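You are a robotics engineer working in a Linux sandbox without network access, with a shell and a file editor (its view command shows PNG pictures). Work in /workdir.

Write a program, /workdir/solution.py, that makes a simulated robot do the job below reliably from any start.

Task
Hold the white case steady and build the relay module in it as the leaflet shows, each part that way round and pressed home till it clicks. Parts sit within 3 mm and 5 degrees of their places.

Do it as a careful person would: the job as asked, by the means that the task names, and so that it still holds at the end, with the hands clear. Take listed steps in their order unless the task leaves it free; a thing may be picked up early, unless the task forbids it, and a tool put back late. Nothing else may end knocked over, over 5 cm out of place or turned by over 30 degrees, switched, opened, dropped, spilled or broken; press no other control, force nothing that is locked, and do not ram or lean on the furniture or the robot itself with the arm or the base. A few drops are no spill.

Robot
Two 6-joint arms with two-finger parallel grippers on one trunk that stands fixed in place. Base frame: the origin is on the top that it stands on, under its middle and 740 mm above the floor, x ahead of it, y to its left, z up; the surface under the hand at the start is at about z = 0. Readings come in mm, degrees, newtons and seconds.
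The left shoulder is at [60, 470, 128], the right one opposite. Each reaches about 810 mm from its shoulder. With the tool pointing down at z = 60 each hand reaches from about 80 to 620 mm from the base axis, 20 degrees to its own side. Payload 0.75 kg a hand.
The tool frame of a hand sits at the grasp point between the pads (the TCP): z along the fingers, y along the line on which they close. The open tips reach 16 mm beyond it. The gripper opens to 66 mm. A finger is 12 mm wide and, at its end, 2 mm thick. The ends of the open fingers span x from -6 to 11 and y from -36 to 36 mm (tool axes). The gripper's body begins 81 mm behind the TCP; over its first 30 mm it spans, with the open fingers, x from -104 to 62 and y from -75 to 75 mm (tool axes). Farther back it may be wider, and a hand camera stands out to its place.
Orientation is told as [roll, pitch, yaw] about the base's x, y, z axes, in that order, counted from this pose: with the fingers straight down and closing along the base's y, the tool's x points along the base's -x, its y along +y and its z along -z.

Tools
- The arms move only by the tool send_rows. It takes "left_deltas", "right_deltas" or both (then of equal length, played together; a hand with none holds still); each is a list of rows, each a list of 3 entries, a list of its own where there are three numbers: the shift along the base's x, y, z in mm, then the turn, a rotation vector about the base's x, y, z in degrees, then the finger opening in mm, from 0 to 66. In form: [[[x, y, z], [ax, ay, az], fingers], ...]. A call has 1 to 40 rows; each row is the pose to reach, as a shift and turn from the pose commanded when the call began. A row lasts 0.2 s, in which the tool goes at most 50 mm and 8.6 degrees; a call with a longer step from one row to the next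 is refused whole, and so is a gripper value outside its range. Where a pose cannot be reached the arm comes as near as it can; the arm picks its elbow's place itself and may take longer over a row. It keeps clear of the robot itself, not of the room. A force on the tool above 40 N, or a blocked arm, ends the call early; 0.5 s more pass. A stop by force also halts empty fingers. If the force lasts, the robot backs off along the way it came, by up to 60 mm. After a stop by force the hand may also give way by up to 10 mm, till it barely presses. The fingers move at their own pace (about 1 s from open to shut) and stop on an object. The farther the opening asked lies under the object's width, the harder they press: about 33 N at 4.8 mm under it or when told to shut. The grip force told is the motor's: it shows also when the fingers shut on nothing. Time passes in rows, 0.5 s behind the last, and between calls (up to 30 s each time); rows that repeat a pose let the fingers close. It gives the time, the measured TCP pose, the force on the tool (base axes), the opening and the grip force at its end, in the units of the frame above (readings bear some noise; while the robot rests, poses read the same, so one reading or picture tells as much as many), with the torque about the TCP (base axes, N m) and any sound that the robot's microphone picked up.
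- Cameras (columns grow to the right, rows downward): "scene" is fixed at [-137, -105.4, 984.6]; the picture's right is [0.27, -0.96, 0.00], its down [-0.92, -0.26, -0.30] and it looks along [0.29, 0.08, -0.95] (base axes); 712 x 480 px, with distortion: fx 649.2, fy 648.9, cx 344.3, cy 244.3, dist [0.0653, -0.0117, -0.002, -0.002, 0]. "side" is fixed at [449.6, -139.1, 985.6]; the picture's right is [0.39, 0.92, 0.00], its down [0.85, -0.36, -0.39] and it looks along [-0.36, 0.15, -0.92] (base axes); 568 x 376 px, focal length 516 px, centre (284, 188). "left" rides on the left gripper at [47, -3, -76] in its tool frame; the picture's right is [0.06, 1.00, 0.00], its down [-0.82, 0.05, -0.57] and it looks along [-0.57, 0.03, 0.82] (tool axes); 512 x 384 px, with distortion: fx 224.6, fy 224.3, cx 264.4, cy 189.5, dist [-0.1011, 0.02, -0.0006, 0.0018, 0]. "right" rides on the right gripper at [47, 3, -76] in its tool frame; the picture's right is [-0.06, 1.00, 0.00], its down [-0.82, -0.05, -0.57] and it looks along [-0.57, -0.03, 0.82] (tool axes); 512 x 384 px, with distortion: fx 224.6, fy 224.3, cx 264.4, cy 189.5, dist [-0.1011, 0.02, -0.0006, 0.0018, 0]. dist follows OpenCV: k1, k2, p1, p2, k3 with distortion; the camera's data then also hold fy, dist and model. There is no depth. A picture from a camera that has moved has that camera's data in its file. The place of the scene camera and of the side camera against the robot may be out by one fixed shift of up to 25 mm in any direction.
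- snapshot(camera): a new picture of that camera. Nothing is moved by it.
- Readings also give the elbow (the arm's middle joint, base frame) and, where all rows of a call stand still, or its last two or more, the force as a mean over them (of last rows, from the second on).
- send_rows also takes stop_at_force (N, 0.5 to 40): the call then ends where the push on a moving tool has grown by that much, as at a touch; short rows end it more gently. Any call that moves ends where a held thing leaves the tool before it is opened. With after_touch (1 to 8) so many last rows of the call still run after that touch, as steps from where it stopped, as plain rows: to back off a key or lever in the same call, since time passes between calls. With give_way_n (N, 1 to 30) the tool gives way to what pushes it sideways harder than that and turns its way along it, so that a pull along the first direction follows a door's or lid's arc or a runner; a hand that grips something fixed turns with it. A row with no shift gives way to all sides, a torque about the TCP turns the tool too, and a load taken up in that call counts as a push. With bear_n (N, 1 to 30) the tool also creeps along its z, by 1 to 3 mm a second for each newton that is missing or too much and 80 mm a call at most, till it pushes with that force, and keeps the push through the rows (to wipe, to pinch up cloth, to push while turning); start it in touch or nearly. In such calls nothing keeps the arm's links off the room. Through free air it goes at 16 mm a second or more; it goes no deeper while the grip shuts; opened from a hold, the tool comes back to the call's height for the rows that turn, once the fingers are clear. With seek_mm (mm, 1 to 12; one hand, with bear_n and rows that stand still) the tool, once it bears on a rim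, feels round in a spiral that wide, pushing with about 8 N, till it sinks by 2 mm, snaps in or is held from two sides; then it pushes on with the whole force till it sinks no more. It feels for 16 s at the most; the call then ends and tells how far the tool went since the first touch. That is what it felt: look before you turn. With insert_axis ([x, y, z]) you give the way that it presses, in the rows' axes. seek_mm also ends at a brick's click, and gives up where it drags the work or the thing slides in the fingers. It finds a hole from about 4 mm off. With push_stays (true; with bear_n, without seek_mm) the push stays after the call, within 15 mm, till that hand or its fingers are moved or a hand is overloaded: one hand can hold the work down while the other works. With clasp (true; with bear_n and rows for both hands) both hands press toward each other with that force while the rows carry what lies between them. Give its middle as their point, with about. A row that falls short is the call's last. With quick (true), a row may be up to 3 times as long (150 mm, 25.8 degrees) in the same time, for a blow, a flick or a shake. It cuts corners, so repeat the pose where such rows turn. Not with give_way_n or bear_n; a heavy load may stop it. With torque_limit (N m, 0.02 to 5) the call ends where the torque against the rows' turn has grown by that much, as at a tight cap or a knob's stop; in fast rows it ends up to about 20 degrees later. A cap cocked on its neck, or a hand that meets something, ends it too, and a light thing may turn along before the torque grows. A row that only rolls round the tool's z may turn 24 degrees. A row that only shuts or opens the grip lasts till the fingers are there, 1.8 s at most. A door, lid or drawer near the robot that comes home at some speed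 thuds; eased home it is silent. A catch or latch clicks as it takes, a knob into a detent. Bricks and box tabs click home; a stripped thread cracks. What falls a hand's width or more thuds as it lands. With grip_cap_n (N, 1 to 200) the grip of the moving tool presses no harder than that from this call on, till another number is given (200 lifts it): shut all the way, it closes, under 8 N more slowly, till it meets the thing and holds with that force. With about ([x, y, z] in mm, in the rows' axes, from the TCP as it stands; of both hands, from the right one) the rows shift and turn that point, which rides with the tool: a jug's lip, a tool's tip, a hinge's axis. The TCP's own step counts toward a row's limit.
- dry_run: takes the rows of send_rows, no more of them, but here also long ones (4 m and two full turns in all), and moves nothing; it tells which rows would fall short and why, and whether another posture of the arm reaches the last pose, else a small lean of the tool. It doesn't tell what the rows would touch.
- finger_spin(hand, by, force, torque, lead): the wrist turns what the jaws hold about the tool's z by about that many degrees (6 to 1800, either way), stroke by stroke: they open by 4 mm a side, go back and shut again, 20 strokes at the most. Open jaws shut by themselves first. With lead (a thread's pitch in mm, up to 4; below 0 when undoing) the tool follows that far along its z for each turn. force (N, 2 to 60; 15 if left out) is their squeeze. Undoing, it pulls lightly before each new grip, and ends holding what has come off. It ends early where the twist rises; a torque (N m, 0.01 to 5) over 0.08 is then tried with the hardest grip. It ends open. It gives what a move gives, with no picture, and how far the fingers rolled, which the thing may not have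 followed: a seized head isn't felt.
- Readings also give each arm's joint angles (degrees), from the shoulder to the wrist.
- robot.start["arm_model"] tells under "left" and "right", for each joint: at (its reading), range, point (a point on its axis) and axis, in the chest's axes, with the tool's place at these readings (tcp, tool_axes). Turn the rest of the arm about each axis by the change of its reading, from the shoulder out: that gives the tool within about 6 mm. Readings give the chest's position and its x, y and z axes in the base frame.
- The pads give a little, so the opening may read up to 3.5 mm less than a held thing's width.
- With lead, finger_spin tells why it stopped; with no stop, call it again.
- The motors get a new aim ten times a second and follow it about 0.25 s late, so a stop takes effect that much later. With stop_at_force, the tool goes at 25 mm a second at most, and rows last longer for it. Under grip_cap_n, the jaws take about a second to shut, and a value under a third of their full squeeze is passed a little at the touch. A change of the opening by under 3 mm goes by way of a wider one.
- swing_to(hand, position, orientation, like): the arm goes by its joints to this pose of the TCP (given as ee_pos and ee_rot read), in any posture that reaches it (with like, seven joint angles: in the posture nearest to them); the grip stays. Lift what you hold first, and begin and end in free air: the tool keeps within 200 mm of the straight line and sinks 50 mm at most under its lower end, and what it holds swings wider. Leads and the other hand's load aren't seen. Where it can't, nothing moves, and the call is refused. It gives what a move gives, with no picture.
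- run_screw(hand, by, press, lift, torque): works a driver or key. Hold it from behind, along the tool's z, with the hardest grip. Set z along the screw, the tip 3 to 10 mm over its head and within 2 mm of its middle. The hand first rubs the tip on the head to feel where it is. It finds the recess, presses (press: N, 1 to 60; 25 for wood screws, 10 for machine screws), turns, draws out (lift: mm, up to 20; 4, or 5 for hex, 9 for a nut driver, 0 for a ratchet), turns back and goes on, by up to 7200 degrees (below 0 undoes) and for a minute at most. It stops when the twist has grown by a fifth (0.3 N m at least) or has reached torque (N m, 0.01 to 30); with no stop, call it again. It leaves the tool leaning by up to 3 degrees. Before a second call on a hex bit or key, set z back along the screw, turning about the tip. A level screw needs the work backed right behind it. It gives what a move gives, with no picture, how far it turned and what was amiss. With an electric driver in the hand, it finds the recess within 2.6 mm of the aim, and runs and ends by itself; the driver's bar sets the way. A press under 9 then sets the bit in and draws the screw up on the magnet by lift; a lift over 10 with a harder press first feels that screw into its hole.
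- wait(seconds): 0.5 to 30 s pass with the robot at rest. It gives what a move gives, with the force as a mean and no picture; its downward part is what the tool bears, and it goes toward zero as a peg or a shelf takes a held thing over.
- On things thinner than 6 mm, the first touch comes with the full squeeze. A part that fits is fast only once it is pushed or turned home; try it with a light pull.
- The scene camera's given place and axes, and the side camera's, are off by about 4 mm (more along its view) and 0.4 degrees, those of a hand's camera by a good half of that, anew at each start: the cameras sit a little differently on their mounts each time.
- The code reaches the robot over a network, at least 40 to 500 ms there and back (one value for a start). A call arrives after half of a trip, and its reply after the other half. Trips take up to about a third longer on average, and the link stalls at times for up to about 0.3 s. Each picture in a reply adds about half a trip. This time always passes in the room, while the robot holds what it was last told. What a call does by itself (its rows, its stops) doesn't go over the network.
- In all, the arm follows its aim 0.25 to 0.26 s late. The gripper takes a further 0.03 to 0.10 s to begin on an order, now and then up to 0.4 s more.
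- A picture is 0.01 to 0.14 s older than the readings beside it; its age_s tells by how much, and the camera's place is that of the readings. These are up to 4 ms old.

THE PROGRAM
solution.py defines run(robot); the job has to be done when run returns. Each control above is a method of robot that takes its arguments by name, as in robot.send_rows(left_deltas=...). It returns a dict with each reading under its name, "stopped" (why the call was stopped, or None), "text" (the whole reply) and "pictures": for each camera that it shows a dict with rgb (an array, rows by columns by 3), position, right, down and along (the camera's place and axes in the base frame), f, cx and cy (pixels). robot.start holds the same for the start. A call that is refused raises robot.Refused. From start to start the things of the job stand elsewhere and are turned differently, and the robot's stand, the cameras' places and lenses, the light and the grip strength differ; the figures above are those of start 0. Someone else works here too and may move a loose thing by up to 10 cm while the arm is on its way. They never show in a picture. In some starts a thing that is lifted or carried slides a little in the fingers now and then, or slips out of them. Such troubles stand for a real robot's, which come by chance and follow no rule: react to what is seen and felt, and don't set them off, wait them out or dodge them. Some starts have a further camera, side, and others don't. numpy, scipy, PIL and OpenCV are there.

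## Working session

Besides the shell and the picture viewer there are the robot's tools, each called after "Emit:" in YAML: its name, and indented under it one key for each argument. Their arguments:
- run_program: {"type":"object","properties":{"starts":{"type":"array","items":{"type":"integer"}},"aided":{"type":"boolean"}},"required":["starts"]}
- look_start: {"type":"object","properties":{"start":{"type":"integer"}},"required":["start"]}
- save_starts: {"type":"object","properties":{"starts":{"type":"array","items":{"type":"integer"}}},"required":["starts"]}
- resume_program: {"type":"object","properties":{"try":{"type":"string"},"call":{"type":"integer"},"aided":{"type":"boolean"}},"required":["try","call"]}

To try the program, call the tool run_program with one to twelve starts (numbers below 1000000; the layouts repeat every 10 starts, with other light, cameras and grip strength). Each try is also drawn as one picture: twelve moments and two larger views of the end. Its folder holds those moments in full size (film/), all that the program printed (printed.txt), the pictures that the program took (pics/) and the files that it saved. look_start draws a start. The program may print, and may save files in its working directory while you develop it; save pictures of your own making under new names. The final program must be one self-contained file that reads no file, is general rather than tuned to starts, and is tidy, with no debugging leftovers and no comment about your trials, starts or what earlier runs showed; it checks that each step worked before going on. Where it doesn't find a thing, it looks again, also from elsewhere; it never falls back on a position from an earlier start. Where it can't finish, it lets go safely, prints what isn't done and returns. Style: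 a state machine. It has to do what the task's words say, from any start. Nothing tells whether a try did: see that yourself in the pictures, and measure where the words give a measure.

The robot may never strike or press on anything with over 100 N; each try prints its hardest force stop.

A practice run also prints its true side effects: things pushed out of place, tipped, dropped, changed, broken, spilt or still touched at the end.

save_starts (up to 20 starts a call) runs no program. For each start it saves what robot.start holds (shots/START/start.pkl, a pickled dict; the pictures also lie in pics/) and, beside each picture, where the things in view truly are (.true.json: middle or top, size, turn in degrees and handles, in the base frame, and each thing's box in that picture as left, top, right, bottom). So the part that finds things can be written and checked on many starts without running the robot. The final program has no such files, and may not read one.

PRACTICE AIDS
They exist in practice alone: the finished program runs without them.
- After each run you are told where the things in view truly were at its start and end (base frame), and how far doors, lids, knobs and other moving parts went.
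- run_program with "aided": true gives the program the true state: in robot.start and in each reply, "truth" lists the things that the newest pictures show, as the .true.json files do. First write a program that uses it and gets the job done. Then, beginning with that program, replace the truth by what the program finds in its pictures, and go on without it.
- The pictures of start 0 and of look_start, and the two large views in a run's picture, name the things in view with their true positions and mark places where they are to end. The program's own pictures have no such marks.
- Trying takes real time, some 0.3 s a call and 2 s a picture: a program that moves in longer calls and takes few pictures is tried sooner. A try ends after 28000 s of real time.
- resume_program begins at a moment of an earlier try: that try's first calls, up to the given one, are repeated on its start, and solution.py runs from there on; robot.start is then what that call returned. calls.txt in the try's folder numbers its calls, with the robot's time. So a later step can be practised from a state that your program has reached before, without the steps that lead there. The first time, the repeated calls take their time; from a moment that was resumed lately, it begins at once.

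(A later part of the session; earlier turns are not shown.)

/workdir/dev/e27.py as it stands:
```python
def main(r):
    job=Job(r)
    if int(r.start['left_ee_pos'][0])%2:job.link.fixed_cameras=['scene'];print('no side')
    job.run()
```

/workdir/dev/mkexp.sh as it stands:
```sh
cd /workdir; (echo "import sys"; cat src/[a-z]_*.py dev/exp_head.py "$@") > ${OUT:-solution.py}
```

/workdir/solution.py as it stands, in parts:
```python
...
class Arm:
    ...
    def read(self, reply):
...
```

View /workdir/v/a.png

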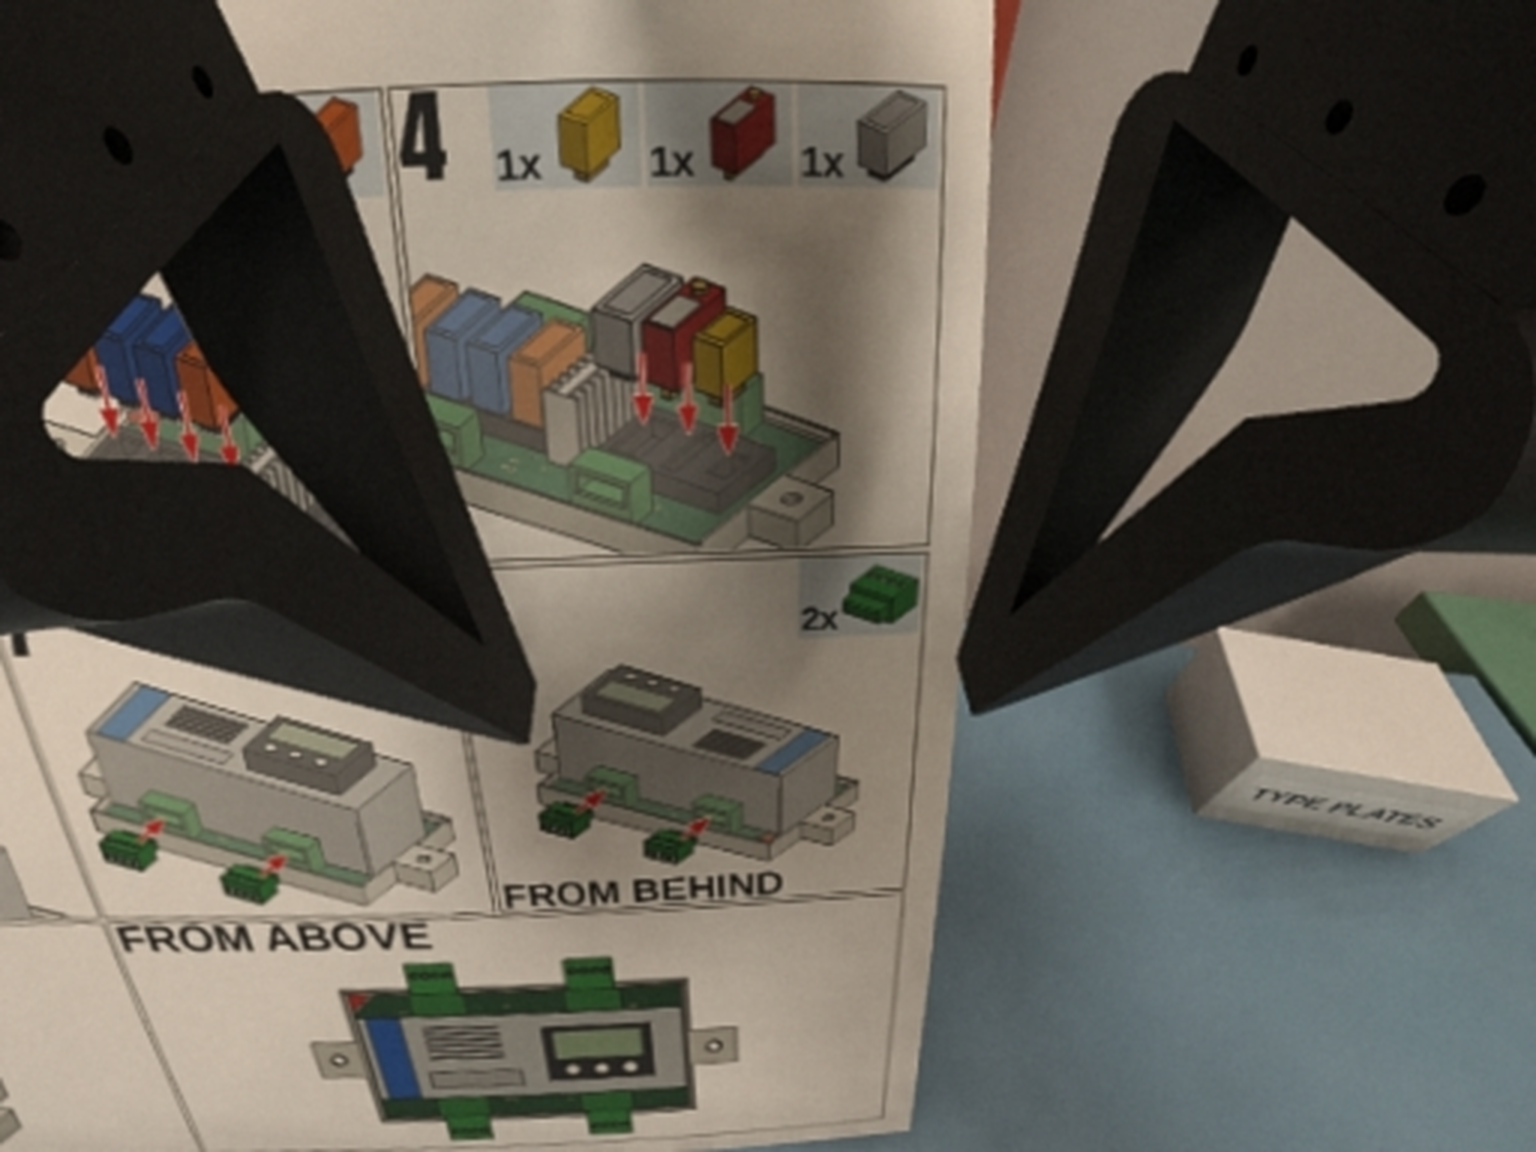

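```bash
cd /workdir; cp -r src old/src_11; sh dev/mkexp.sh dev/e27.py; python -c "import ast;ast.parse(open('solution.py').read())"; cat dev/exp_head.py
```

```text
import pickle,time,json,glob,traceback,io,os
np.set_printoptions(precision=1,suppress=True,linewidth=200)
class Rec:
    def __init__(s,r):s.r=r;s.start=r.start;s.log=[];s.Refused=r.Refused;s.notes=[];s.base=0;s.t0=time.time()
    def __getattr__(s,n):
        def f(**k):
            r=getattr(s.r,n)(**k);s.log.append((n,k,{**r,'pictures':{c:{**p,'rgb':cv2.imencode('.png',p['rgb'])[1]} for c,p in r.get('pictures',{}).items()}}))
            if s.said() not in([],['taken']):print('  !',len(s.log),s.said())
            return r
        return f
    def said(s):return [x[:260] for x in s.log[-1][2]['text'].split('\n') if not x.startswith(('left_','right_','t:','chest','left j','right j','stops so','hardest'))]
    def save(s):
        pickle.dump((s.start,s.log),open('log.pkl','wb'));pickle.dump(s.notes,open('notes.pkl','wb'))
def truth_pose(t):return upright(t['centre'][0],t['centre'][1],t['foot_top_z'][0],t['yaw'])
REC=None
def _named():
    N={('shape',k):v for k,v in SHAPES.items()};N.update({('step',s.name):s for s in STEPS});N.update({('grip',k):v for k,v in GRIPS.items()})
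    N.update({('state',s.name):s for s in State});N.update({('class',k):v for k,v in globals().items() if isinstance(v,type) and v.__module__==Shape.__module__});N['robot',0]=REC;return N
class Pk(pickle.Pickler):
    def persistent_id(s,o):return s.ids.get(id(o))
class Unpk(pickle.Unpickler):
    def persistent_load(s,p):return GRIPS['plug'] if 'pin' in p else _named()[tuple(p.split('|')) if p[-1]!='0' or p.startswith('step') else (p.split('|')[0],0)]
def checkpoint(job,tag):
    n=len(REC.log)+REC.base;keep=job.link.reply,job.trouble;job.link.reply=None
    if job.trouble:job.trouble=(type(job.trouble).__name__,getattr(job.trouble,'thing',None))
    p=Pk(open(f'ck_{n}.pkl','wb'),4);p.ids={id(v):f'{k[0]}|{k[1]}' for k,v in _named().items()}
    if not os.path.exists(f'ck_{n}.done'):p.dump(job)
    job.link.reply,job.trouble=keep;print('CK',n,f'({len(REC.log)})',tag,f'{time.time()-REC.t0:.0f}s')
def restore(run,n):
    job=Unpk(open(glob.glob(f'/workdir/runs/{run}*/ck_{n}.pkl')[0],'rb')).load();REC.base=n;job.link.reply=REC.start
    if job.trouble:k,t=job.trouble;job.trouble=globals()[k](t or 'earlier')
    if not isinstance(job.pops_before,dict):job.pops_before={n:0 for n in job.done}
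    for k,v in vars(Job(REC)).items():vars(job).setdefault(k,v)
    if isinstance(job.done,list):
        job.done={n:next(t for t in job.things.values() if t.host is job.case and np.allclose(t.place,s.home)) for n,s in zip(job.done,STEPS)};job.step=STEPS[min(len(job.done),13)]
    for t in job.things.values():vars(t).setdefault('astray',False);vars(t).setdefault('floor',12. if t.kind=='board' else 0.)
    return job
def tilt_of(pose):return np.degrees(np.arccos(np.clip(pose[2, 2], -1, 1)))
_match=Edges.match
def match(e,o,b):
    r=_match(e,o,b);e.weight=r[1];Fit.last=e;return r
Edges.match=match
_measure=Bench.measure
def measure(job,view,thing,level,guess=None):
    g=thing.pose(view.eye.arm) if guess is None else guess
    f=_measure(job,view,thing,level,guess);e=f.edges=Fit.last if f.count else None
    if VERBOSE>(guess is not None):print('   see',len(REC.log),thing.name,f'sup {f.support:.2f} n {f.count}',to_twist(inverse(g@shift(*thing.shape.middle))@f.seen@shift(*thing.shape.middle)).round(1),f'tilt {tilt_of(f.seen):.1f} z {f.seen[2,3]:.1f}')
    call=max([i for i,x in enumerate(REC.log) if x[0]=='snapshot' and x[1]['camera']==view.eye.source],default=-1)
    if e is not None:REC.notes.append(dict(call=call,name=thing.name,kind=thing.kind,pose=f.pose,guess=inverse(view.pose)@g,held=isinstance(thing.host,Arm),cam=view.given,mount=view.eye.arm and view.eye.arm.mount,given_mount=view.eye.arm and view.eye.arm.given_mount,support=f.support,a=view.project(apply(f.pose,e.points-e.halves*.5)).astype('f2'),b=view.project(apply(f.pose,e.points+e.halves*.5)).astype('f2'),w=e.weight.astype('f2')))
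    return f
Bench.measure=measure
_rate=Bench.rate
def rate(job,view,thing,guess):
    f=_rate(job,view,thing,guess)
    if VERBOSE:print(f'   rate {len(REC.log)} {view.eye.source} {thing.name} q {f.quality:.2f} sup {f.support:.2f} at',f.seen[:3,3].round(0),f'{yaw_of(f.seen):.0f} tilt {tilt_of(f.seen):.1f}')
    return f
Bench.rate=rate
_offset=Worker.offset
def offset(job,step,part):
    o=_offset(job,step,part)
    if VERBOSE:a=part.host;print(f'  offset {len(REC.log)} {o[0]:.1f}',o[1],o[2],'F',a.force,'case',job.case.pose(a)[:3,3],f'{yaw_of(job.case.pose(a)):.1f}',job.holder.force if job.hold else '')
    return o
Worker.offset=offset
def desc(G):
    return f"y{yaw_of(G@FINGERS_DOWN):.0f}p{np.degrees(np.arcsin(G[:3,2]@(turn(z=yaw_of(G@FINGERS_DOWN))[:3,0])))*-1:.0f}" if G is not None else '-'
def _wrap(name):
    f=getattr(Job,name)
    def g(job):
        if name!='on_survey':checkpoint(job,name[3:].upper()+' '+(job.step.name if job.step else ''))
        if STOP(job):return State.END
        out=f(job)
        if name=='on_choose' and job.plan.take:P=job.plan;print(f'  plan {P.score:.0f} take {P.take.score:.0f} {P.take.thing.name} {desc(P.take.grasp)} hold {P.hold.score:.0f} {desc(P.hold.grasp)} x {P.hold.grip.middle}')
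        if name in('on_find','on_finish','on_make_room'):report(job)
        return out
    setattr(Job,name,g)
for _n in [n for n in vars(Job) if n.startswith('on_')]:_wrap(_n)
STOP=lambda job:False
VERBOSE=1
def from_truth(job,T):
    n=0
    for t in T:
        k=t['name'].split()[-1]
        if k in('case','board','hood','leaflet'):job.things[k].place=truth_pose(t)
        if k=='display':job.tray.place=truth_pose(t)@shift(-67,30,-5)
        if k=='plug':job.plugs[n].place=truth_pose(t);n+=1
    job.things['rails'].place=job.things['board'].place@shift(z=-12)
def report(job):
    print(' chart',job.chart.errors[:12],job.chart.errors[24:],[(t.name,*[round(float(x)) for x in(*t.place[:2,3],yaw_of(t.place))]) for t in job.known() if t.host is None and t.kind!='rails'])
class Tee:
    def __init__(s):s.f=open('trace.txt','w');s.o=sys.stdout
    def write(s,x):
        s.f.write(x);s.f.flush();s.line=getattr(s,'line','')+x
        if s.line.endswith('\n'):
            if not s.line.startswith((' ','CK')) or 'pop' in s.line or ('stopped' in s.line and 'seek' not in s.line and 'sank' not in s.line):s.o.write(s.line)
            s.line=''
    def flush(s):pass
def main(r):Job(r).run()
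def run(robot):
    global REC
    REC=r=Rec(robot);sys.stdout=Tee()
    try:main(r)
    except Exception:print(traceback.format_exc(limit=-4).replace('\n','\n.'))
    finally:print(f'real {time.time()-r.t0:.0f}s cpu {time.process_time():.0f}s');sys.stdout=sys.stdout.o;r.save()
```

Emit:
run_program:
  starts: [80,81,82,83,84,85,86,87,88,89]

```text
start 80: the program ran to its end; ended at 1452 s after 829 calls; force stops 0; side effects: none; picture: runs/047_start80/film.png
truly, at the start (base frame, mm): white module case middle [167.0, 38.0, 7.0], turned -64.0 degrees; green relay board middle [55.0, 281.0, 28.0], turned -89.0 degrees; orange relay middle [203.0, -155.0, 21.0], turned -76.0 degrees; blue relay middle [226.0, -248.0, 21.0], turned -76.0 degrees; blue relay middle [215.0, -201.0, 21.0], turned -76.0 degrees; orange relay middle [238.0, -295.0, 21.0], turned -76.0 degrees; silver converter module middle [155.0, -208.0, 20.0], turned -76.0 degrees; red radio module middle [144.0, -165.0, 22.0], turned -76.0 degrees; yellow fuse middle [164.0, -245.0, 19.0], turned -76.0 degrees; grey module hood middle [224.0, 262.0, 24.0], turned -103.0 degrees; black display middle [178.0, -303.0, 15.0], turned -76.0 degrees; green terminal plug middle [-67.0, -113.0, 7.0], turned -80.0 degrees; green terminal plug middle [64.0, -202.0, 7.0], turned -64.0 degrees; green terminal plug middle [-2.0, -259.0, 7.0], turned 53.0 degrees; green terminal plug middle [-30.0, -343.0, 7.0], turned 121.0 degrees; leaflet middle [384.0, 120.0, 133.0], turned -90.0 degrees
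truly, at the end (base frame, mm): white module case middle [161.0, 6.0, 7.0], turned -72.0 degrees; green relay board middle [161.0, 6.0, 24.0], turned -72.0 degrees; grey module hood middle [161.0, 6.0, 34.0], turned -72.0 degrees; black display middle [172.0, -28.0, 61.0], turned -72.0 degrees; green terminal plug middle [105.0, 25.0, 22.0], turned -72.0 degrees; green terminal plug middle [127.0, -43.0, 22.0], turned -72.0 degrees; green terminal plug middle [218.0, -13.0, 22.0], turned 108.0 degrees; green terminal plug middle [195.0, 56.0, 22.0], turned 108.0 degrees; leaflet middle [384.0, 120.0, 133.0], turned -90.0 degrees; parts holder middle [194.0, -231.0, 6.0], turned -76.0 degrees; plate rest middle [55.0, 282.0, 6.0], turned -89.0 degrees; carton of rail clips middle [520.0, 455.0, 28.0], turned -86.0 degrees; carton of type plates middle [530.0, -395.0, 25.0], turned -95.0 degrees
  ! 45 ['stopped in row 8 (left hand): the held thing left the tool; the commanded pose is now the measured one']
ALIGN: the left arm was held up: stopped in row 8 (left hand): the held thing left the tool; the commanded pose is now the measured one
PICK: the plug 4 is not where it was
The module is built.
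real 1803s cpu 142s

start 81: the program ran to its end; ended at 1278 s after 932 calls; force stops 0; side effects: none; picture: runs/047_start81/film.png
truly, at the start (base frame, mm): white module case middle [111.0, 19.0, 7.0], turned -93.0 degrees; green relay board middle [9.0, 252.0, 28.0], turned -63.0 degrees; orange relay middle [268.0, -165.0, 21.0], turned -114.0 degrees; blue relay middle [230.0, -253.0, 21.0], turned -114.0 degrees; blue relay middle [249.0, -209.0, 21.0], turned -114.0 degrees; orange relay middle [210.0, -297.0, 21.0], turned -114.0 degrees; silver converter module middle [197.0, -178.0, 20.0], turned -114.0 degrees; red radio module middle [215.0, -138.0, 22.0], turned -114.0 degrees; yellow fuse middle [182.0, -213.0, 19.0], turned -114.0 degrees; grey module hood middle [244.0, 174.0, 24.0], turned -58.0 degrees; black display middle [158.0, -268.0, 15.0], turned -114.0 degrees; green terminal plug middle [90.0, -140.0, 7.0], turned -64.0 degrees; green terminal plug middle [62.0, -232.0, 7.0], turned -96.0 degrees; green terminal plug middle [-9.0, -142.0, 7.0], turned 118.0 degrees; green terminal plug middle [65.0, -286.0, 7.0], turned 66.0 degrees; leaflet middle [455.0, -50.0, 133.0], turned -87.0 degrees
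truly, at the end (base frame, mm): white module case middle [135.0, 20.0, 7.0], turned -92.0 degrees; green relay board middle [135.0, 20.0, 24.0], turned -92.0 degrees; orange relay middle [137.0, 83.0, 29.0], turned -92.0 degrees; blue relay middle [136.0, 49.0, 28.0], turned -92.0 degrees; blue relay middle [136.0, 66.0, 28.0], turned -92.0 degrees; orange relay middle [136.0, 32.0, 28.0], turned -91.0 degrees; silver converter module middle [134.0, -7.0, 27.0], turned -92.0 degrees; red radio module middle [134.0, -26.0, 29.0], turned -92.0 degrees; yellow fuse middle [133.0, -43.0, 26.0], turned -91.0 degrees; grey module hood middle [135.0, 20.0, 34.0], turned -91.0 degrees; black display middle [135.0, -16.0, 61.0], turned -91.0 degrees; green terminal plug middle [184.0, 55.0, 22.0], turned 88.0 degrees; green terminal plug middle [88.0, 58.0, 22.0], turned -94.0 degrees; green terminal plug middle [182.0, -17.0, 22.0], turned 88.0 degrees; green terminal plug middle [87.0, -14.0, 22.0], turned -91.0 degrees; parts holder middle [215.0, -221.0, 6.0], turned -113.0 degrees
The module is built.
real 1635s cpu 103s

start 82: the program ran to its end; ended at 1070 s after 698 calls; force stops 0; side effects: none; picture: runs/047_start82/film.png
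truly, at the start (base frame, mm): white module case middle [181.0, 22.0, 7.0], turned -56.0 degrees; green relay board middle [48.0, 278.0, 28.0], turned -118.0 degrees; orange relay middle [315.0, -244.0, 21.0], turned -125.0 degrees; blue relay middle [261.0, -323.0, 21.0], turned -125.0 degrees; blue relay middle [288.0, -283.0, 21.0], turned -125.0 degrees; orange relay middle [233.0, -362.0, 21.0], turned -125.0 degrees; silver converter module middle [243.0, -243.0, 20.0], turned -125.0 degrees; red radio module middle [268.0, -206.0, 22.0], turned -125.0 degrees; yellow fuse middle [222.0, -274.0, 19.0], turned -125.0 degrees; grey module hood middle [224.0, 274.0, 24.0], turned -69.0 degrees; black display middle [187.0, -323.0, 15.0], turned -125.0 degrees; green terminal plug middle [102.0, -156.0, 7.0], turned -121.0 degrees; green terminal plug middle [33.0, -155.0, 7.0], turned -121.0 degrees; green terminal plug middle [66.0, -216.0, 7.0], turned 101.0 degrees; green terminal plug middle [56.0, -278.0, 7.0], turned 55.0 degrees; leaflet middle [465.0, 107.0, 133.0], turned -106.0 degrees
truly, at the end (base frame, mm): white module case middle [201.0, -12.0, 7.0], turned -74.0 degrees; green relay board middle [201.0, -12.0, 24.0], turned -74.0 degrees; orange relay middle [184.0, 49.0, 29.0], turned -74.0 degrees; blue relay middle [193.0, 16.0, 28.0], turned -74.0 degrees; blue relay middle [188.0, 32.0, 28.0], turned -74.0 degrees; orange relay middle [198.0, 0.0, 28.0], turned -74.0 degrees; silver converter module middle [209.0, -38.0, 27.0], turned -74.0 degrees; red radio module middle [214.0, -56.0, 29.0], turned -74.0 degrees; yellow fuse middle [219.0, -72.0, 26.0], turned -74.0 degrees; grey module hood middle [201.0, -12.0, 34.0], turned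 -74.0 degrees; black display middle [211.0, -46.0, 61.0], turned -74.0 degrees; green terminal plug middle [146.0, 10.0, 22.0], turned -75.0 degrees; green terminal plug middle [257.0, -33.0, 22.0], turned 106.0 degrees; green terminal plug middle [166.0, -60.0, 22.0], turned -74.0 degrees; green terminal plug middle [237.0, 36.0, 22.0], turned 106.0 degrees; parts holder middle [246.0, -290.0, 6.0], turned -125.0 degrees
The module is built.
real 1506s cpu 95s

start 83: the program ran to its end; ended at 1123 s after 831 calls; force stops 0; side effects: none; picture: runs/047_start83/film.png
truly, at the start (base frame, mm): white module case middle [194.0, 22.0, 7.0], turned -101.0 degrees; green relay board middle [45.0, 249.0, 28.0], turned -95.0 degrees; orange relay middle [246.0, -148.0, 21.0], turned -68.0 degrees; blue relay middle [282.0, -238.0, 21.0], turned -68.0 degrees; blue relay middle [264.0, -193.0, 21.0], turned -68.0 degrees; orange relay middle [300.0, -282.0, 21.0], turned -68.0 degrees; silver converter module middle [205.0, -208.0, 20.0], turned -68.0 degrees; red radio module middle [189.0, -167.0, 22.0], turned -68.0 degrees; yellow fuse middle [220.0, -243.0, 19.0], turned -68.0 degrees; grey module hood middle [197.0, 290.0, 24.0], turned -122.0 degrees; black display middle [242.0, -299.0, 15.0], turned -68.0 degrees; green terminal plug middle [96.0, -48.0, 7.0], turned -71.0 degrees; green terminal plug middle [64.0, -191.0, 7.0], turned -108.0 degrees; green terminal plug middle [26.0, -252.0, 7.0], turned 74.0 degrees; green terminal plug middle [122.0, -367.0, 7.0], turned 80.0 degrees; leaflet middle [491.0, 94.0, 133.0], turned -93.0 degrees
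truly, at the end (base frame, mm): white module case middle [190.0, 51.0, 7.0], turned -121.0 degrees; green relay board middle [190.0, 51.0, 24.0], turned -121.0 degrees; orange relay middle [223.0, 105.0, 28.0], turned -120.0 degrees; blue relay middle [205.0, 76.0, 28.0], turned -120.0 degrees; blue relay middle [214.0, 91.0, 28.0], turned -120.0 degrees; orange relay middle [197.0, 61.0, 28.0], turned -120.0 degrees; silver converter module middle [177.0, 28.0, 27.0], turned -120.0 degrees; red radio module middle [167.0, 12.0, 30.0], turned -121.0 degrees; yellow fuse middle [158.0, -3.0, 26.0], turned -121.0 degrees; grey module hood middle [190.0, 51.0, 34.0], turned -121.0 degrees; black display middle [172.0, 20.0, 61.0], turned -121.0 degrees; green terminal plug middle [213.0, -4.0, 22.0], turned 59.0 degrees; green terminal plug middle [167.0, 106.0, 22.0], turned -121.0 degrees; green terminal plug middle [131.0, 45.0, 22.0], turned -120.0 degrees; green terminal plug middle [250.0, 58.0, 22.0], turned 60.0 degrees; parts holder middle [249.0, -225.0, 6.0], turned -69.0 degrees
no side
MAKE_ROOM: the right arm was held up: out of reach
MAKE_ROOM: the case has moved
The module is built.
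real 1473s cpu 107s

start 84: the program ran to its end; ended at 1112 s after 784 calls; force stops 0; side effects: none; picture: runs/047_start84/film.png
truly, at the start (base frame, mm): white module case middle [156.0, 26.0, 7.0], turned -56.0 degrees; green relay board middle [-6.0, 260.0, 28.0], turned -69.0 degrees; orange relay middle [210.0, -179.0, 21.0], turned -79.0 degrees; blue relay middle [228.0, -273.0, 21.0], turned -79.0 degrees; blue relay middle [219.0, -226.0, 21.0], turned -79.0 degrees; orange relay middle [237.0, -320.0, 21.0], turned -79.0 degrees; silver converter module middle [158.0, -230.0, 20.0], turned -79.0 degrees; red radio module middle [150.0, -186.0, 22.0], turned -79.0 degrees; yellow fuse middle [165.0, -267.0, 19.0], turned -79.0 degrees; grey module hood middle [216.0, 321.0, 24.0], turned -109.0 degrees; black display middle [177.0, -326.0, 15.0], turned -79.0 degrees; green terminal plug middle [-14.0, -90.0, 7.0], turned -114.0 degrees; green terminal plug middle [20.0, -154.0, 7.0], turned -116.0 degrees; green terminal plug middle [-40.0, -235.0, 7.0], turned 71.0 degrees; green terminal plug middle [8.0, -229.0, 7.0], turned 117.0 degrees; leaflet middle [420.0, 60.0, 133.0], turned -97.0 degrees
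truly, at the end (base frame, mm): white module case middle [172.0, 3.0, 7.0], turned -79.0 degrees; green relay board middle [172.0, 3.0, 24.0], turned -79.0 degrees; orange relay middle [161.0, 64.0, 28.0], turned -79.0 degrees; blue relay middle [167.0, 31.0, 29.0], turned -79.0 degrees; blue relay middle [164.0, 48.0, 28.0], turned -79.0 degrees; orange relay middle [170.0, 14.0, 28.0], turned -79.0 degrees; silver converter module middle [178.0, -24.0, 27.0], turned -79.0 degrees; red radio module middle [181.0, -43.0, 29.0], turned -79.0 degrees; yellow fuse middle [184.0, -59.0, 26.0], turned -79.0 degrees; grey module hood middle [172.0, 3.0, 34.0], turned -79.0 degrees; black display middle [179.0, -33.0, 61.0], turned -79.0 degrees; green terminal plug middle [213.0, 47.0, 22.0], turned 101.0 degrees; green terminal plug middle [226.0, -24.0, 22.0], turned 101.0 degrees; green terminal plug middle [119.0, 29.0, 22.0], turned -80.0 degrees; green terminal plug middle [132.0, -42.0, 22.0], turned -79.0 degrees; parts holder middle [195.0, -257.0, 6.0], turned -79.0 degrees
RELAY: the right arm was held up: out of reach
RELAY: the right arm was held up: out of reach
RELAY: the right arm was held up: out of reach
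PRESS: the plug 1 did not click home
The module is built.
real 1613s cpu 101s

start 85: the program ran to its end; ended at 1116 s after 649 calls; force stops 0; side effects: none; picture: runs/047_start85/film.png
truly, at the start (base frame, mm): white module case middle [142.0, 18.0, 7.0], turned -109.0 degrees; green relay board middle [17.0, 268.0, 28.0], turned -78.0 degrees; orange relay middle [209.0, -173.0, 21.0], turned -99.0 degrees; blue relay middle [195.0, -268.0, 21.0], turned -99.0 degrees; blue relay middle [202.0, -220.0, 21.0], turned -99.0 degrees; orange relay middle [187.0, -315.0, 21.0], turned -99.0 degrees; silver converter module middle [144.0, -203.0, 20.0], turned -99.0 degrees; red radio module middle [151.0, -160.0, 22.0], turned -99.0 degrees; yellow fuse middle [138.0, -241.0, 19.0], turned -99.0 degrees; grey module hood middle [150.0, 275.0, 24.0], turned -103.0 degrees; black display middle [129.0, -300.0, 15.0], turned -99.0 degrees; green terminal plug middle [-26.0, -162.0, 7.0], turned -80.0 degrees; green terminal plug middle [17.0, -161.0, 7.0], turned -89.0 degrees; green terminal plug middle [-23.0, -214.0, 7.0], turned 75.0 degrees; green terminal plug middle [25.0, -211.0, 7.0], turned 109.0 degrees; leaflet middle [388.0, 60.0, 133.0], turned -82.0 degrees
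truly, at the end (base frame, mm): white module case middle [160.0, 47.0, 7.0], turned -108.0 degrees; green relay board middle [160.0, 47.0, 24.0], turned -109.0 degrees; blue relay middle [170.0, 74.0, 28.0], turned -109.0 degrees; orange relay middle [164.0, 58.0, 28.0], turned -108.0 degrees; grey module hood middle [160.0, 47.0, 34.0], turned -109.0 degrees; black display middle [148.0, 13.0, 61.0], turned -109.0 degrees; green terminal plug middle [194.0, -3.0, 22.0], turned 71.0 degrees; green terminal plug middle [217.0, 65.0, 22.0], turned 71.0 degrees; green terminal plug middle [126.0, 96.0, 22.0], turned -109.0 degrees; green terminal plug middle [103.0, 28.0, 22.0], turned -108.0 degrees; parts holder middle [171.0, -240.0, 6.0], turned -99.0 degrees; leaflet middle [388.0, 60.0, 133.0], turned -82.0 degrees; plate rest middle [17.0, 268.0, 6.0], turned -78.0 degrees; carton of type plates middle [530.0, -395.0, 25.0], turned -95.0 degrees
The module is built.
real 1469s cpu 96s

start 86: the program ran to its end; ended at 1083 s after 735 calls; force stops 0; side effects: none; picture: runs/047_start86/film.png
truly, at the start (base frame, mm): white module case middle [187.0, 30.0, 7.0], turned -67.0 degrees; green relay board middle [-15.0, 231.0, 28.0], turned -110.0 degrees; orange relay middle [266.0, -163.0, 21.0], turned -88.0 degrees; blue relay middle [269.0, -259.0, 21.0], turned -88.0 degrees; blue relay middle [267.0, -211.0, 21.0], turned -88.0 degrees; orange relay middle [270.0, -307.0, 21.0], turned -88.0 degrees; silver converter module middle [207.0, -205.0, 20.0], turned -88.0 degrees; red radio module middle [206.0, -161.0, 22.0], turned -88.0 degrees; yellow fuse middle [208.0, -243.0, 19.0], turned -88.0 degrees; grey module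 hood middle [196.0, 259.0, 24.0], turned -121.0 degrees; black display middle [210.0, -303.0, 15.0], turned -88.0 degrees; green terminal plug middle [89.0, -126.0, 7.0], turned -95.0 degrees; green terminal plug middle [42.0, -226.0, 7.0], turned -57.0 degrees; green terminal plug middle [7.0, -300.0, 7.0], turned 81.0 degrees; green terminal plug middle [-43.0, -245.0, 7.0], turned 82.0 degrees; leaflet middle [445.0, -12.0, 133.0], turned -97.0 degrees
truly, at the end (base frame, mm): white module case middle [182.0, -8.0, 7.0], turned -79.0 degrees; green relay board middle [182.0, -8.0, 24.0], turned -78.0 degrees; orange relay middle [169.0, 53.0, 28.0], turned -78.0 degrees; blue relay middle [176.0, 20.0, 28.0], turned -78.0 degrees; blue relay middle [172.0, 37.0, 28.0], turned -79.0 degrees; orange relay middle [180.0, 4.0, 28.0], turned -78.0 degrees; silver converter module middle [187.0, -35.0, 27.0], turned -78.0 degrees; red radio module middle [191.0, -53.0, 29.0], turned -78.0 degrees; yellow fuse middle [194.0, -70.0, 27.0], turned -78.0 degrees; grey module hood middle [182.0, -8.0, 34.0], turned -78.0 degrees; black display middle [189.0, -43.0, 61.0], turned -78.0 degrees; green terminal plug middle [221.0, 37.0, 22.0], turned 102.0 degrees; green terminal plug middle [236.0, -34.0, 22.0], turned 101.0 degrees; green terminal plug middle [142.0, -53.0, 22.0], turned -78.0 degrees; green terminal plug middle [128.0, 17.0, 22.0], turned -79.0 degrees; parts holder middle [239.0, -240.0, 6.0], turned -88.0 degrees
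no side
RELAY: the right arm was held up: out of reach
The module is built.
real 1506s cpu 81s

start 87: the program ran to its end; ended at 1053 s after 932 calls; force stops 0; side effects: none; picture: runs/047_start87/film.png
truly, at the start (base frame, mm): white module case middle [186.0, 52.0, 7.0], turned -104.0 degrees; green relay board middle [55.0, 269.0, 28.0], turned -105.0 degrees; orange relay middle [228.0, -158.0, 21.0], turned -93.0 degrees; blue relay middle [223.0, -254.0, 21.0], turned -93.0 degrees; blue relay middle [225.0, -206.0, 21.0], turned -93.0 degrees; orange relay middle [220.0, -302.0, 21.0], turned -93.0 degrees; silver converter module middle [166.0, -195.0, 20.0], turned -93.0 degrees; red radio module middle [168.0, -151.0, 22.0], turned -93.0 degrees; yellow fuse middle [164.0, -233.0, 19.0], turned -93.0 degrees; grey module hood middle [215.0, 304.0, 24.0], turned -112.0 degrees; black display middle [161.0, -293.0, 15.0], turned -93.0 degrees; green terminal plug middle [73.0, -49.0, 7.0], turned -82.0 degrees; green terminal plug middle [55.0, -133.0, 7.0], turned -63.0 degrees; green terminal plug middle [72.0, -283.0, 7.0], turned 78.0 degrees; green terminal plug middle [69.0, -201.0, 7.0], turned 122.0 degrees; leaflet middle [431.0, 11.0, 133.0], turned -105.0 degrees
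truly, at the end (base frame, mm): white module case middle [191.0, -2.0, 7.0], turned -114.0 degrees; green relay board middle [191.0, -2.0, 24.0], turned -114.0 degrees; orange relay middle [217.0, 55.0, 28.0], turned -114.0 degrees; blue relay middle [203.0, 24.0, 28.0], turned -113.0 degrees; blue relay middle [210.0, 40.0, 28.0], turned -114.0 degrees; orange relay middle [196.0, 9.0, 29.0], turned -114.0 degrees; silver converter module middle [180.0, -27.0, 27.0], turned -114.0 degrees; red radio module middle [173.0, -44.0, 29.0], turned -114.0 degrees; yellow fuse middle [166.0, -60.0, 26.0], turned -114.0 degrees; grey module hood middle [191.0, -2.0, 34.0], turned -114.0 degrees; black display middle [177.0, -35.0, 61.0], turned -114.0 degrees; green terminal plug middle [73.0, -49.0, 7.0], turned -82.0 degrees; green terminal plug middle [55.0, -133.0, 7.0], turned -63.0 degrees; green terminal plug middle [72.0, -283.0, 7.0], turned 78.0 degrees; green terminal plug middle [162.0, 50.0, 21.0], turned -114.0 degrees; parts holder middle [197.0, -227.0, 6.0], turned -94.0 degrees
RELAY: the left arm was held up: out of reach
MAKE_ROOM: the right arm was held up: out of reach
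RELAY: the left arm was held up: out of reach
MAKE_ROOM: the right arm was held up: out of reach
MAKE_ROOM: the right arm was held up: out of reach
RELAY: the left arm was held up: out of reach
MAKE_ROOM: the right arm was held up: out of reach
RELAY: the left arm was held up: out of reach
MAKE_ROOM: the right arm was held up: out of reach
RELAY: the left arm was held up: out of reach
MAKE_ROOM: the right arm was held up: out of reach
Not done: front right plug, back right plug, back left plug
real 1266s cpu 115s

start 88: the program ran to its end; ended at 999 s after 747 calls; force stops 0; side effects: none; picture: runs/047_start88/film.png
truly, at the start (base frame, mm): white module case middle [174.0, -5.0, 7.0], turned -90.0 degrees; green relay board middle [61.0, 297.0, 28.0], turned -71.0 degrees; orange relay middle [262.0, -177.0, 21.0], turned -87.0 degrees; blue relay middle [268.0, -272.0, 21.0], turned -87.0 degrees; blue relay middle [265.0, -224.0, 21.0], turned -87.0 degrees; orange relay middle [271.0, -320.0, 21.0], turned -87.0 degrees; silver converter module middle [204.0, -220.0, 20.0], turned -87.0 degrees; red radio module middle [202.0, -176.0, 22.0], turned -87.0 degrees; yellow fuse middle [207.0, -258.0, 19.0], turned -87.0 degrees; grey module hood middle [193.0, 270.0, 24.0], turned -103.0 degrees; black display middle [210.0, -318.0, 15.0], turned -87.0 degrees; green terminal plug middle [-9.0, -127.0, 7.0], turned -65.0 degrees; green terminal plug middle [79.0, -178.0, 7.0], turned -126.0 degrees; green terminal plug middle [18.0, -224.0, 7.0], turned 79.0 degrees; green terminal plug middle [4.0, -292.0, 7.0], turned 78.0 degrees; leaflet middle [486.0, 7.0, 133.0], turned -79.0 degrees
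truly, at the end (base frame, mm): white module case middle [196.0, 0.0, 7.0], turned -100.0 degrees; green relay board middle [196.0, 0.0, 24.0], turned -100.0 degrees; orange relay middle [207.0, 62.0, 28.0], turned -100.0 degrees; blue relay middle [202.0, 29.0, 28.0], turned -100.0 degrees; blue relay middle [205.0, 46.0, 28.0], turned -100.0 degrees; orange relay middle [198.0, 12.0, 28.0], turned -100.0 degrees; silver converter module middle [192.0, -26.0, 27.0], turned -100.0 degrees; red radio module middle [188.0, -45.0, 29.0], turned -100.0 degrees; yellow fuse middle [185.0, -62.0, 27.0], turned -101.0 degrees; grey module hood middle [196.0, 0.0, 34.0], turned -100.0 degrees; black display middle [190.0, -35.0, 61.0], turned -100.0 degrees; green terminal plug middle [143.0, -26.0, 22.0], turned -100.0 degrees; green terminal plug middle [155.0, 44.0, 22.0], turned -101.0 degrees; green terminal plug middle [250.0, 28.0, 22.0], turned 80.0 degrees; green terminal plug middle [237.0, -44.0, 22.0], turned 80.0 degrees; parts holder middle [237.0, -250.0, 6.0], turned -87.0 degrees
no side
The module is built.
real 1391s cpu 80s

start 89: the program ran to its end; ended at 1209 s after 719 calls; force stops 0; side effects: none; picture: runs/047_start89/film.png
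truly, at the start (base frame, mm): white module case middle [162.0, 31.0, 7.0], turned -122.0 degrees; green relay board middle [50.0, 249.0, 28.0], turned -98.0 degrees; orange relay middle [267.0, -208.0, 21.0], turned -99.0 degrees; blue relay middle [251.0, -302.0, 21.0], turned -99.0 degrees; blue relay middle [259.0, -255.0, 21.0], turned -99.0 degrees; orange relay middle [244.0, -350.0, 21.0], turned -99.0 degrees; silver converter module middle [201.0, -237.0, 20.0], turned -99.0 degrees; red radio module middle [208.0, -194.0, 22.0], turned -99.0 degrees; yellow fuse middle [195.0, -275.0, 19.0], turned -99.0 degrees; grey module hood middle [276.0, 300.0, 24.0], turned -79.0 degrees; black display middle [185.0, -334.0, 15.0], turned -99.0 degrees; green terminal plug middle [93.0, -120.0, 7.0], turned -98.0 degrees; green terminal plug middle [153.0, -136.0, 7.0], turned -73.0 degrees; green terminal plug middle [123.0, -206.0, 7.0], turned 103.0 degrees; green terminal plug middle [90.0, -254.0, 7.0], turned 70.0 degrees; leaflet middle [511.0, 85.0, 133.0], turned -87.0 degrees
truly, at the end (base frame, mm): white module case middle [185.0, 3.0, 7.0], turned -112.0 degrees; green relay board middle [185.0, 3.0, 24.0], turned -112.0 degrees; orange relay middle [209.0, 62.0, 28.0], turned -112.0 degrees; blue relay middle [196.0, 30.0, 28.0], turned -112.0 degrees; blue relay middle [202.0, 46.0, 28.0], turned -111.0 degrees; orange relay middle [190.0, 15.0, 28.0], turned -111.0 degrees; silver converter module middle [175.0, -22.0, 27.0], turned -111.0 degrees; red radio module middle [168.0, -39.0, 30.0], turned -112.0 degrees; yellow fuse middle [162.0, -55.0, 26.0], turned -112.0 degrees; grey module hood middle [185.0, 3.0, 34.0], turned -112.0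 degrees; black display middle [172.0, -30.0, 61.0], turned -111.0 degrees; green terminal plug middle [128.0, -12.0, 22.0], turned -112.0 degrees; green terminal plug middle [243.0, 19.0, 22.0], turned 68.0 degrees; green terminal plug middle [154.0, 55.0, 22.0], turned -112.0 degrees; green terminal plug middle [216.0, -48.0, 22.0], turned 68.0 degrees; parts holder middle [227.0, -278.0, 6.0], turned -100.0 degrees
PRESS: the plug 2 did not click home
PICK: the plug 4 has moved
The module is built.
real 1601s cpu 93s
```

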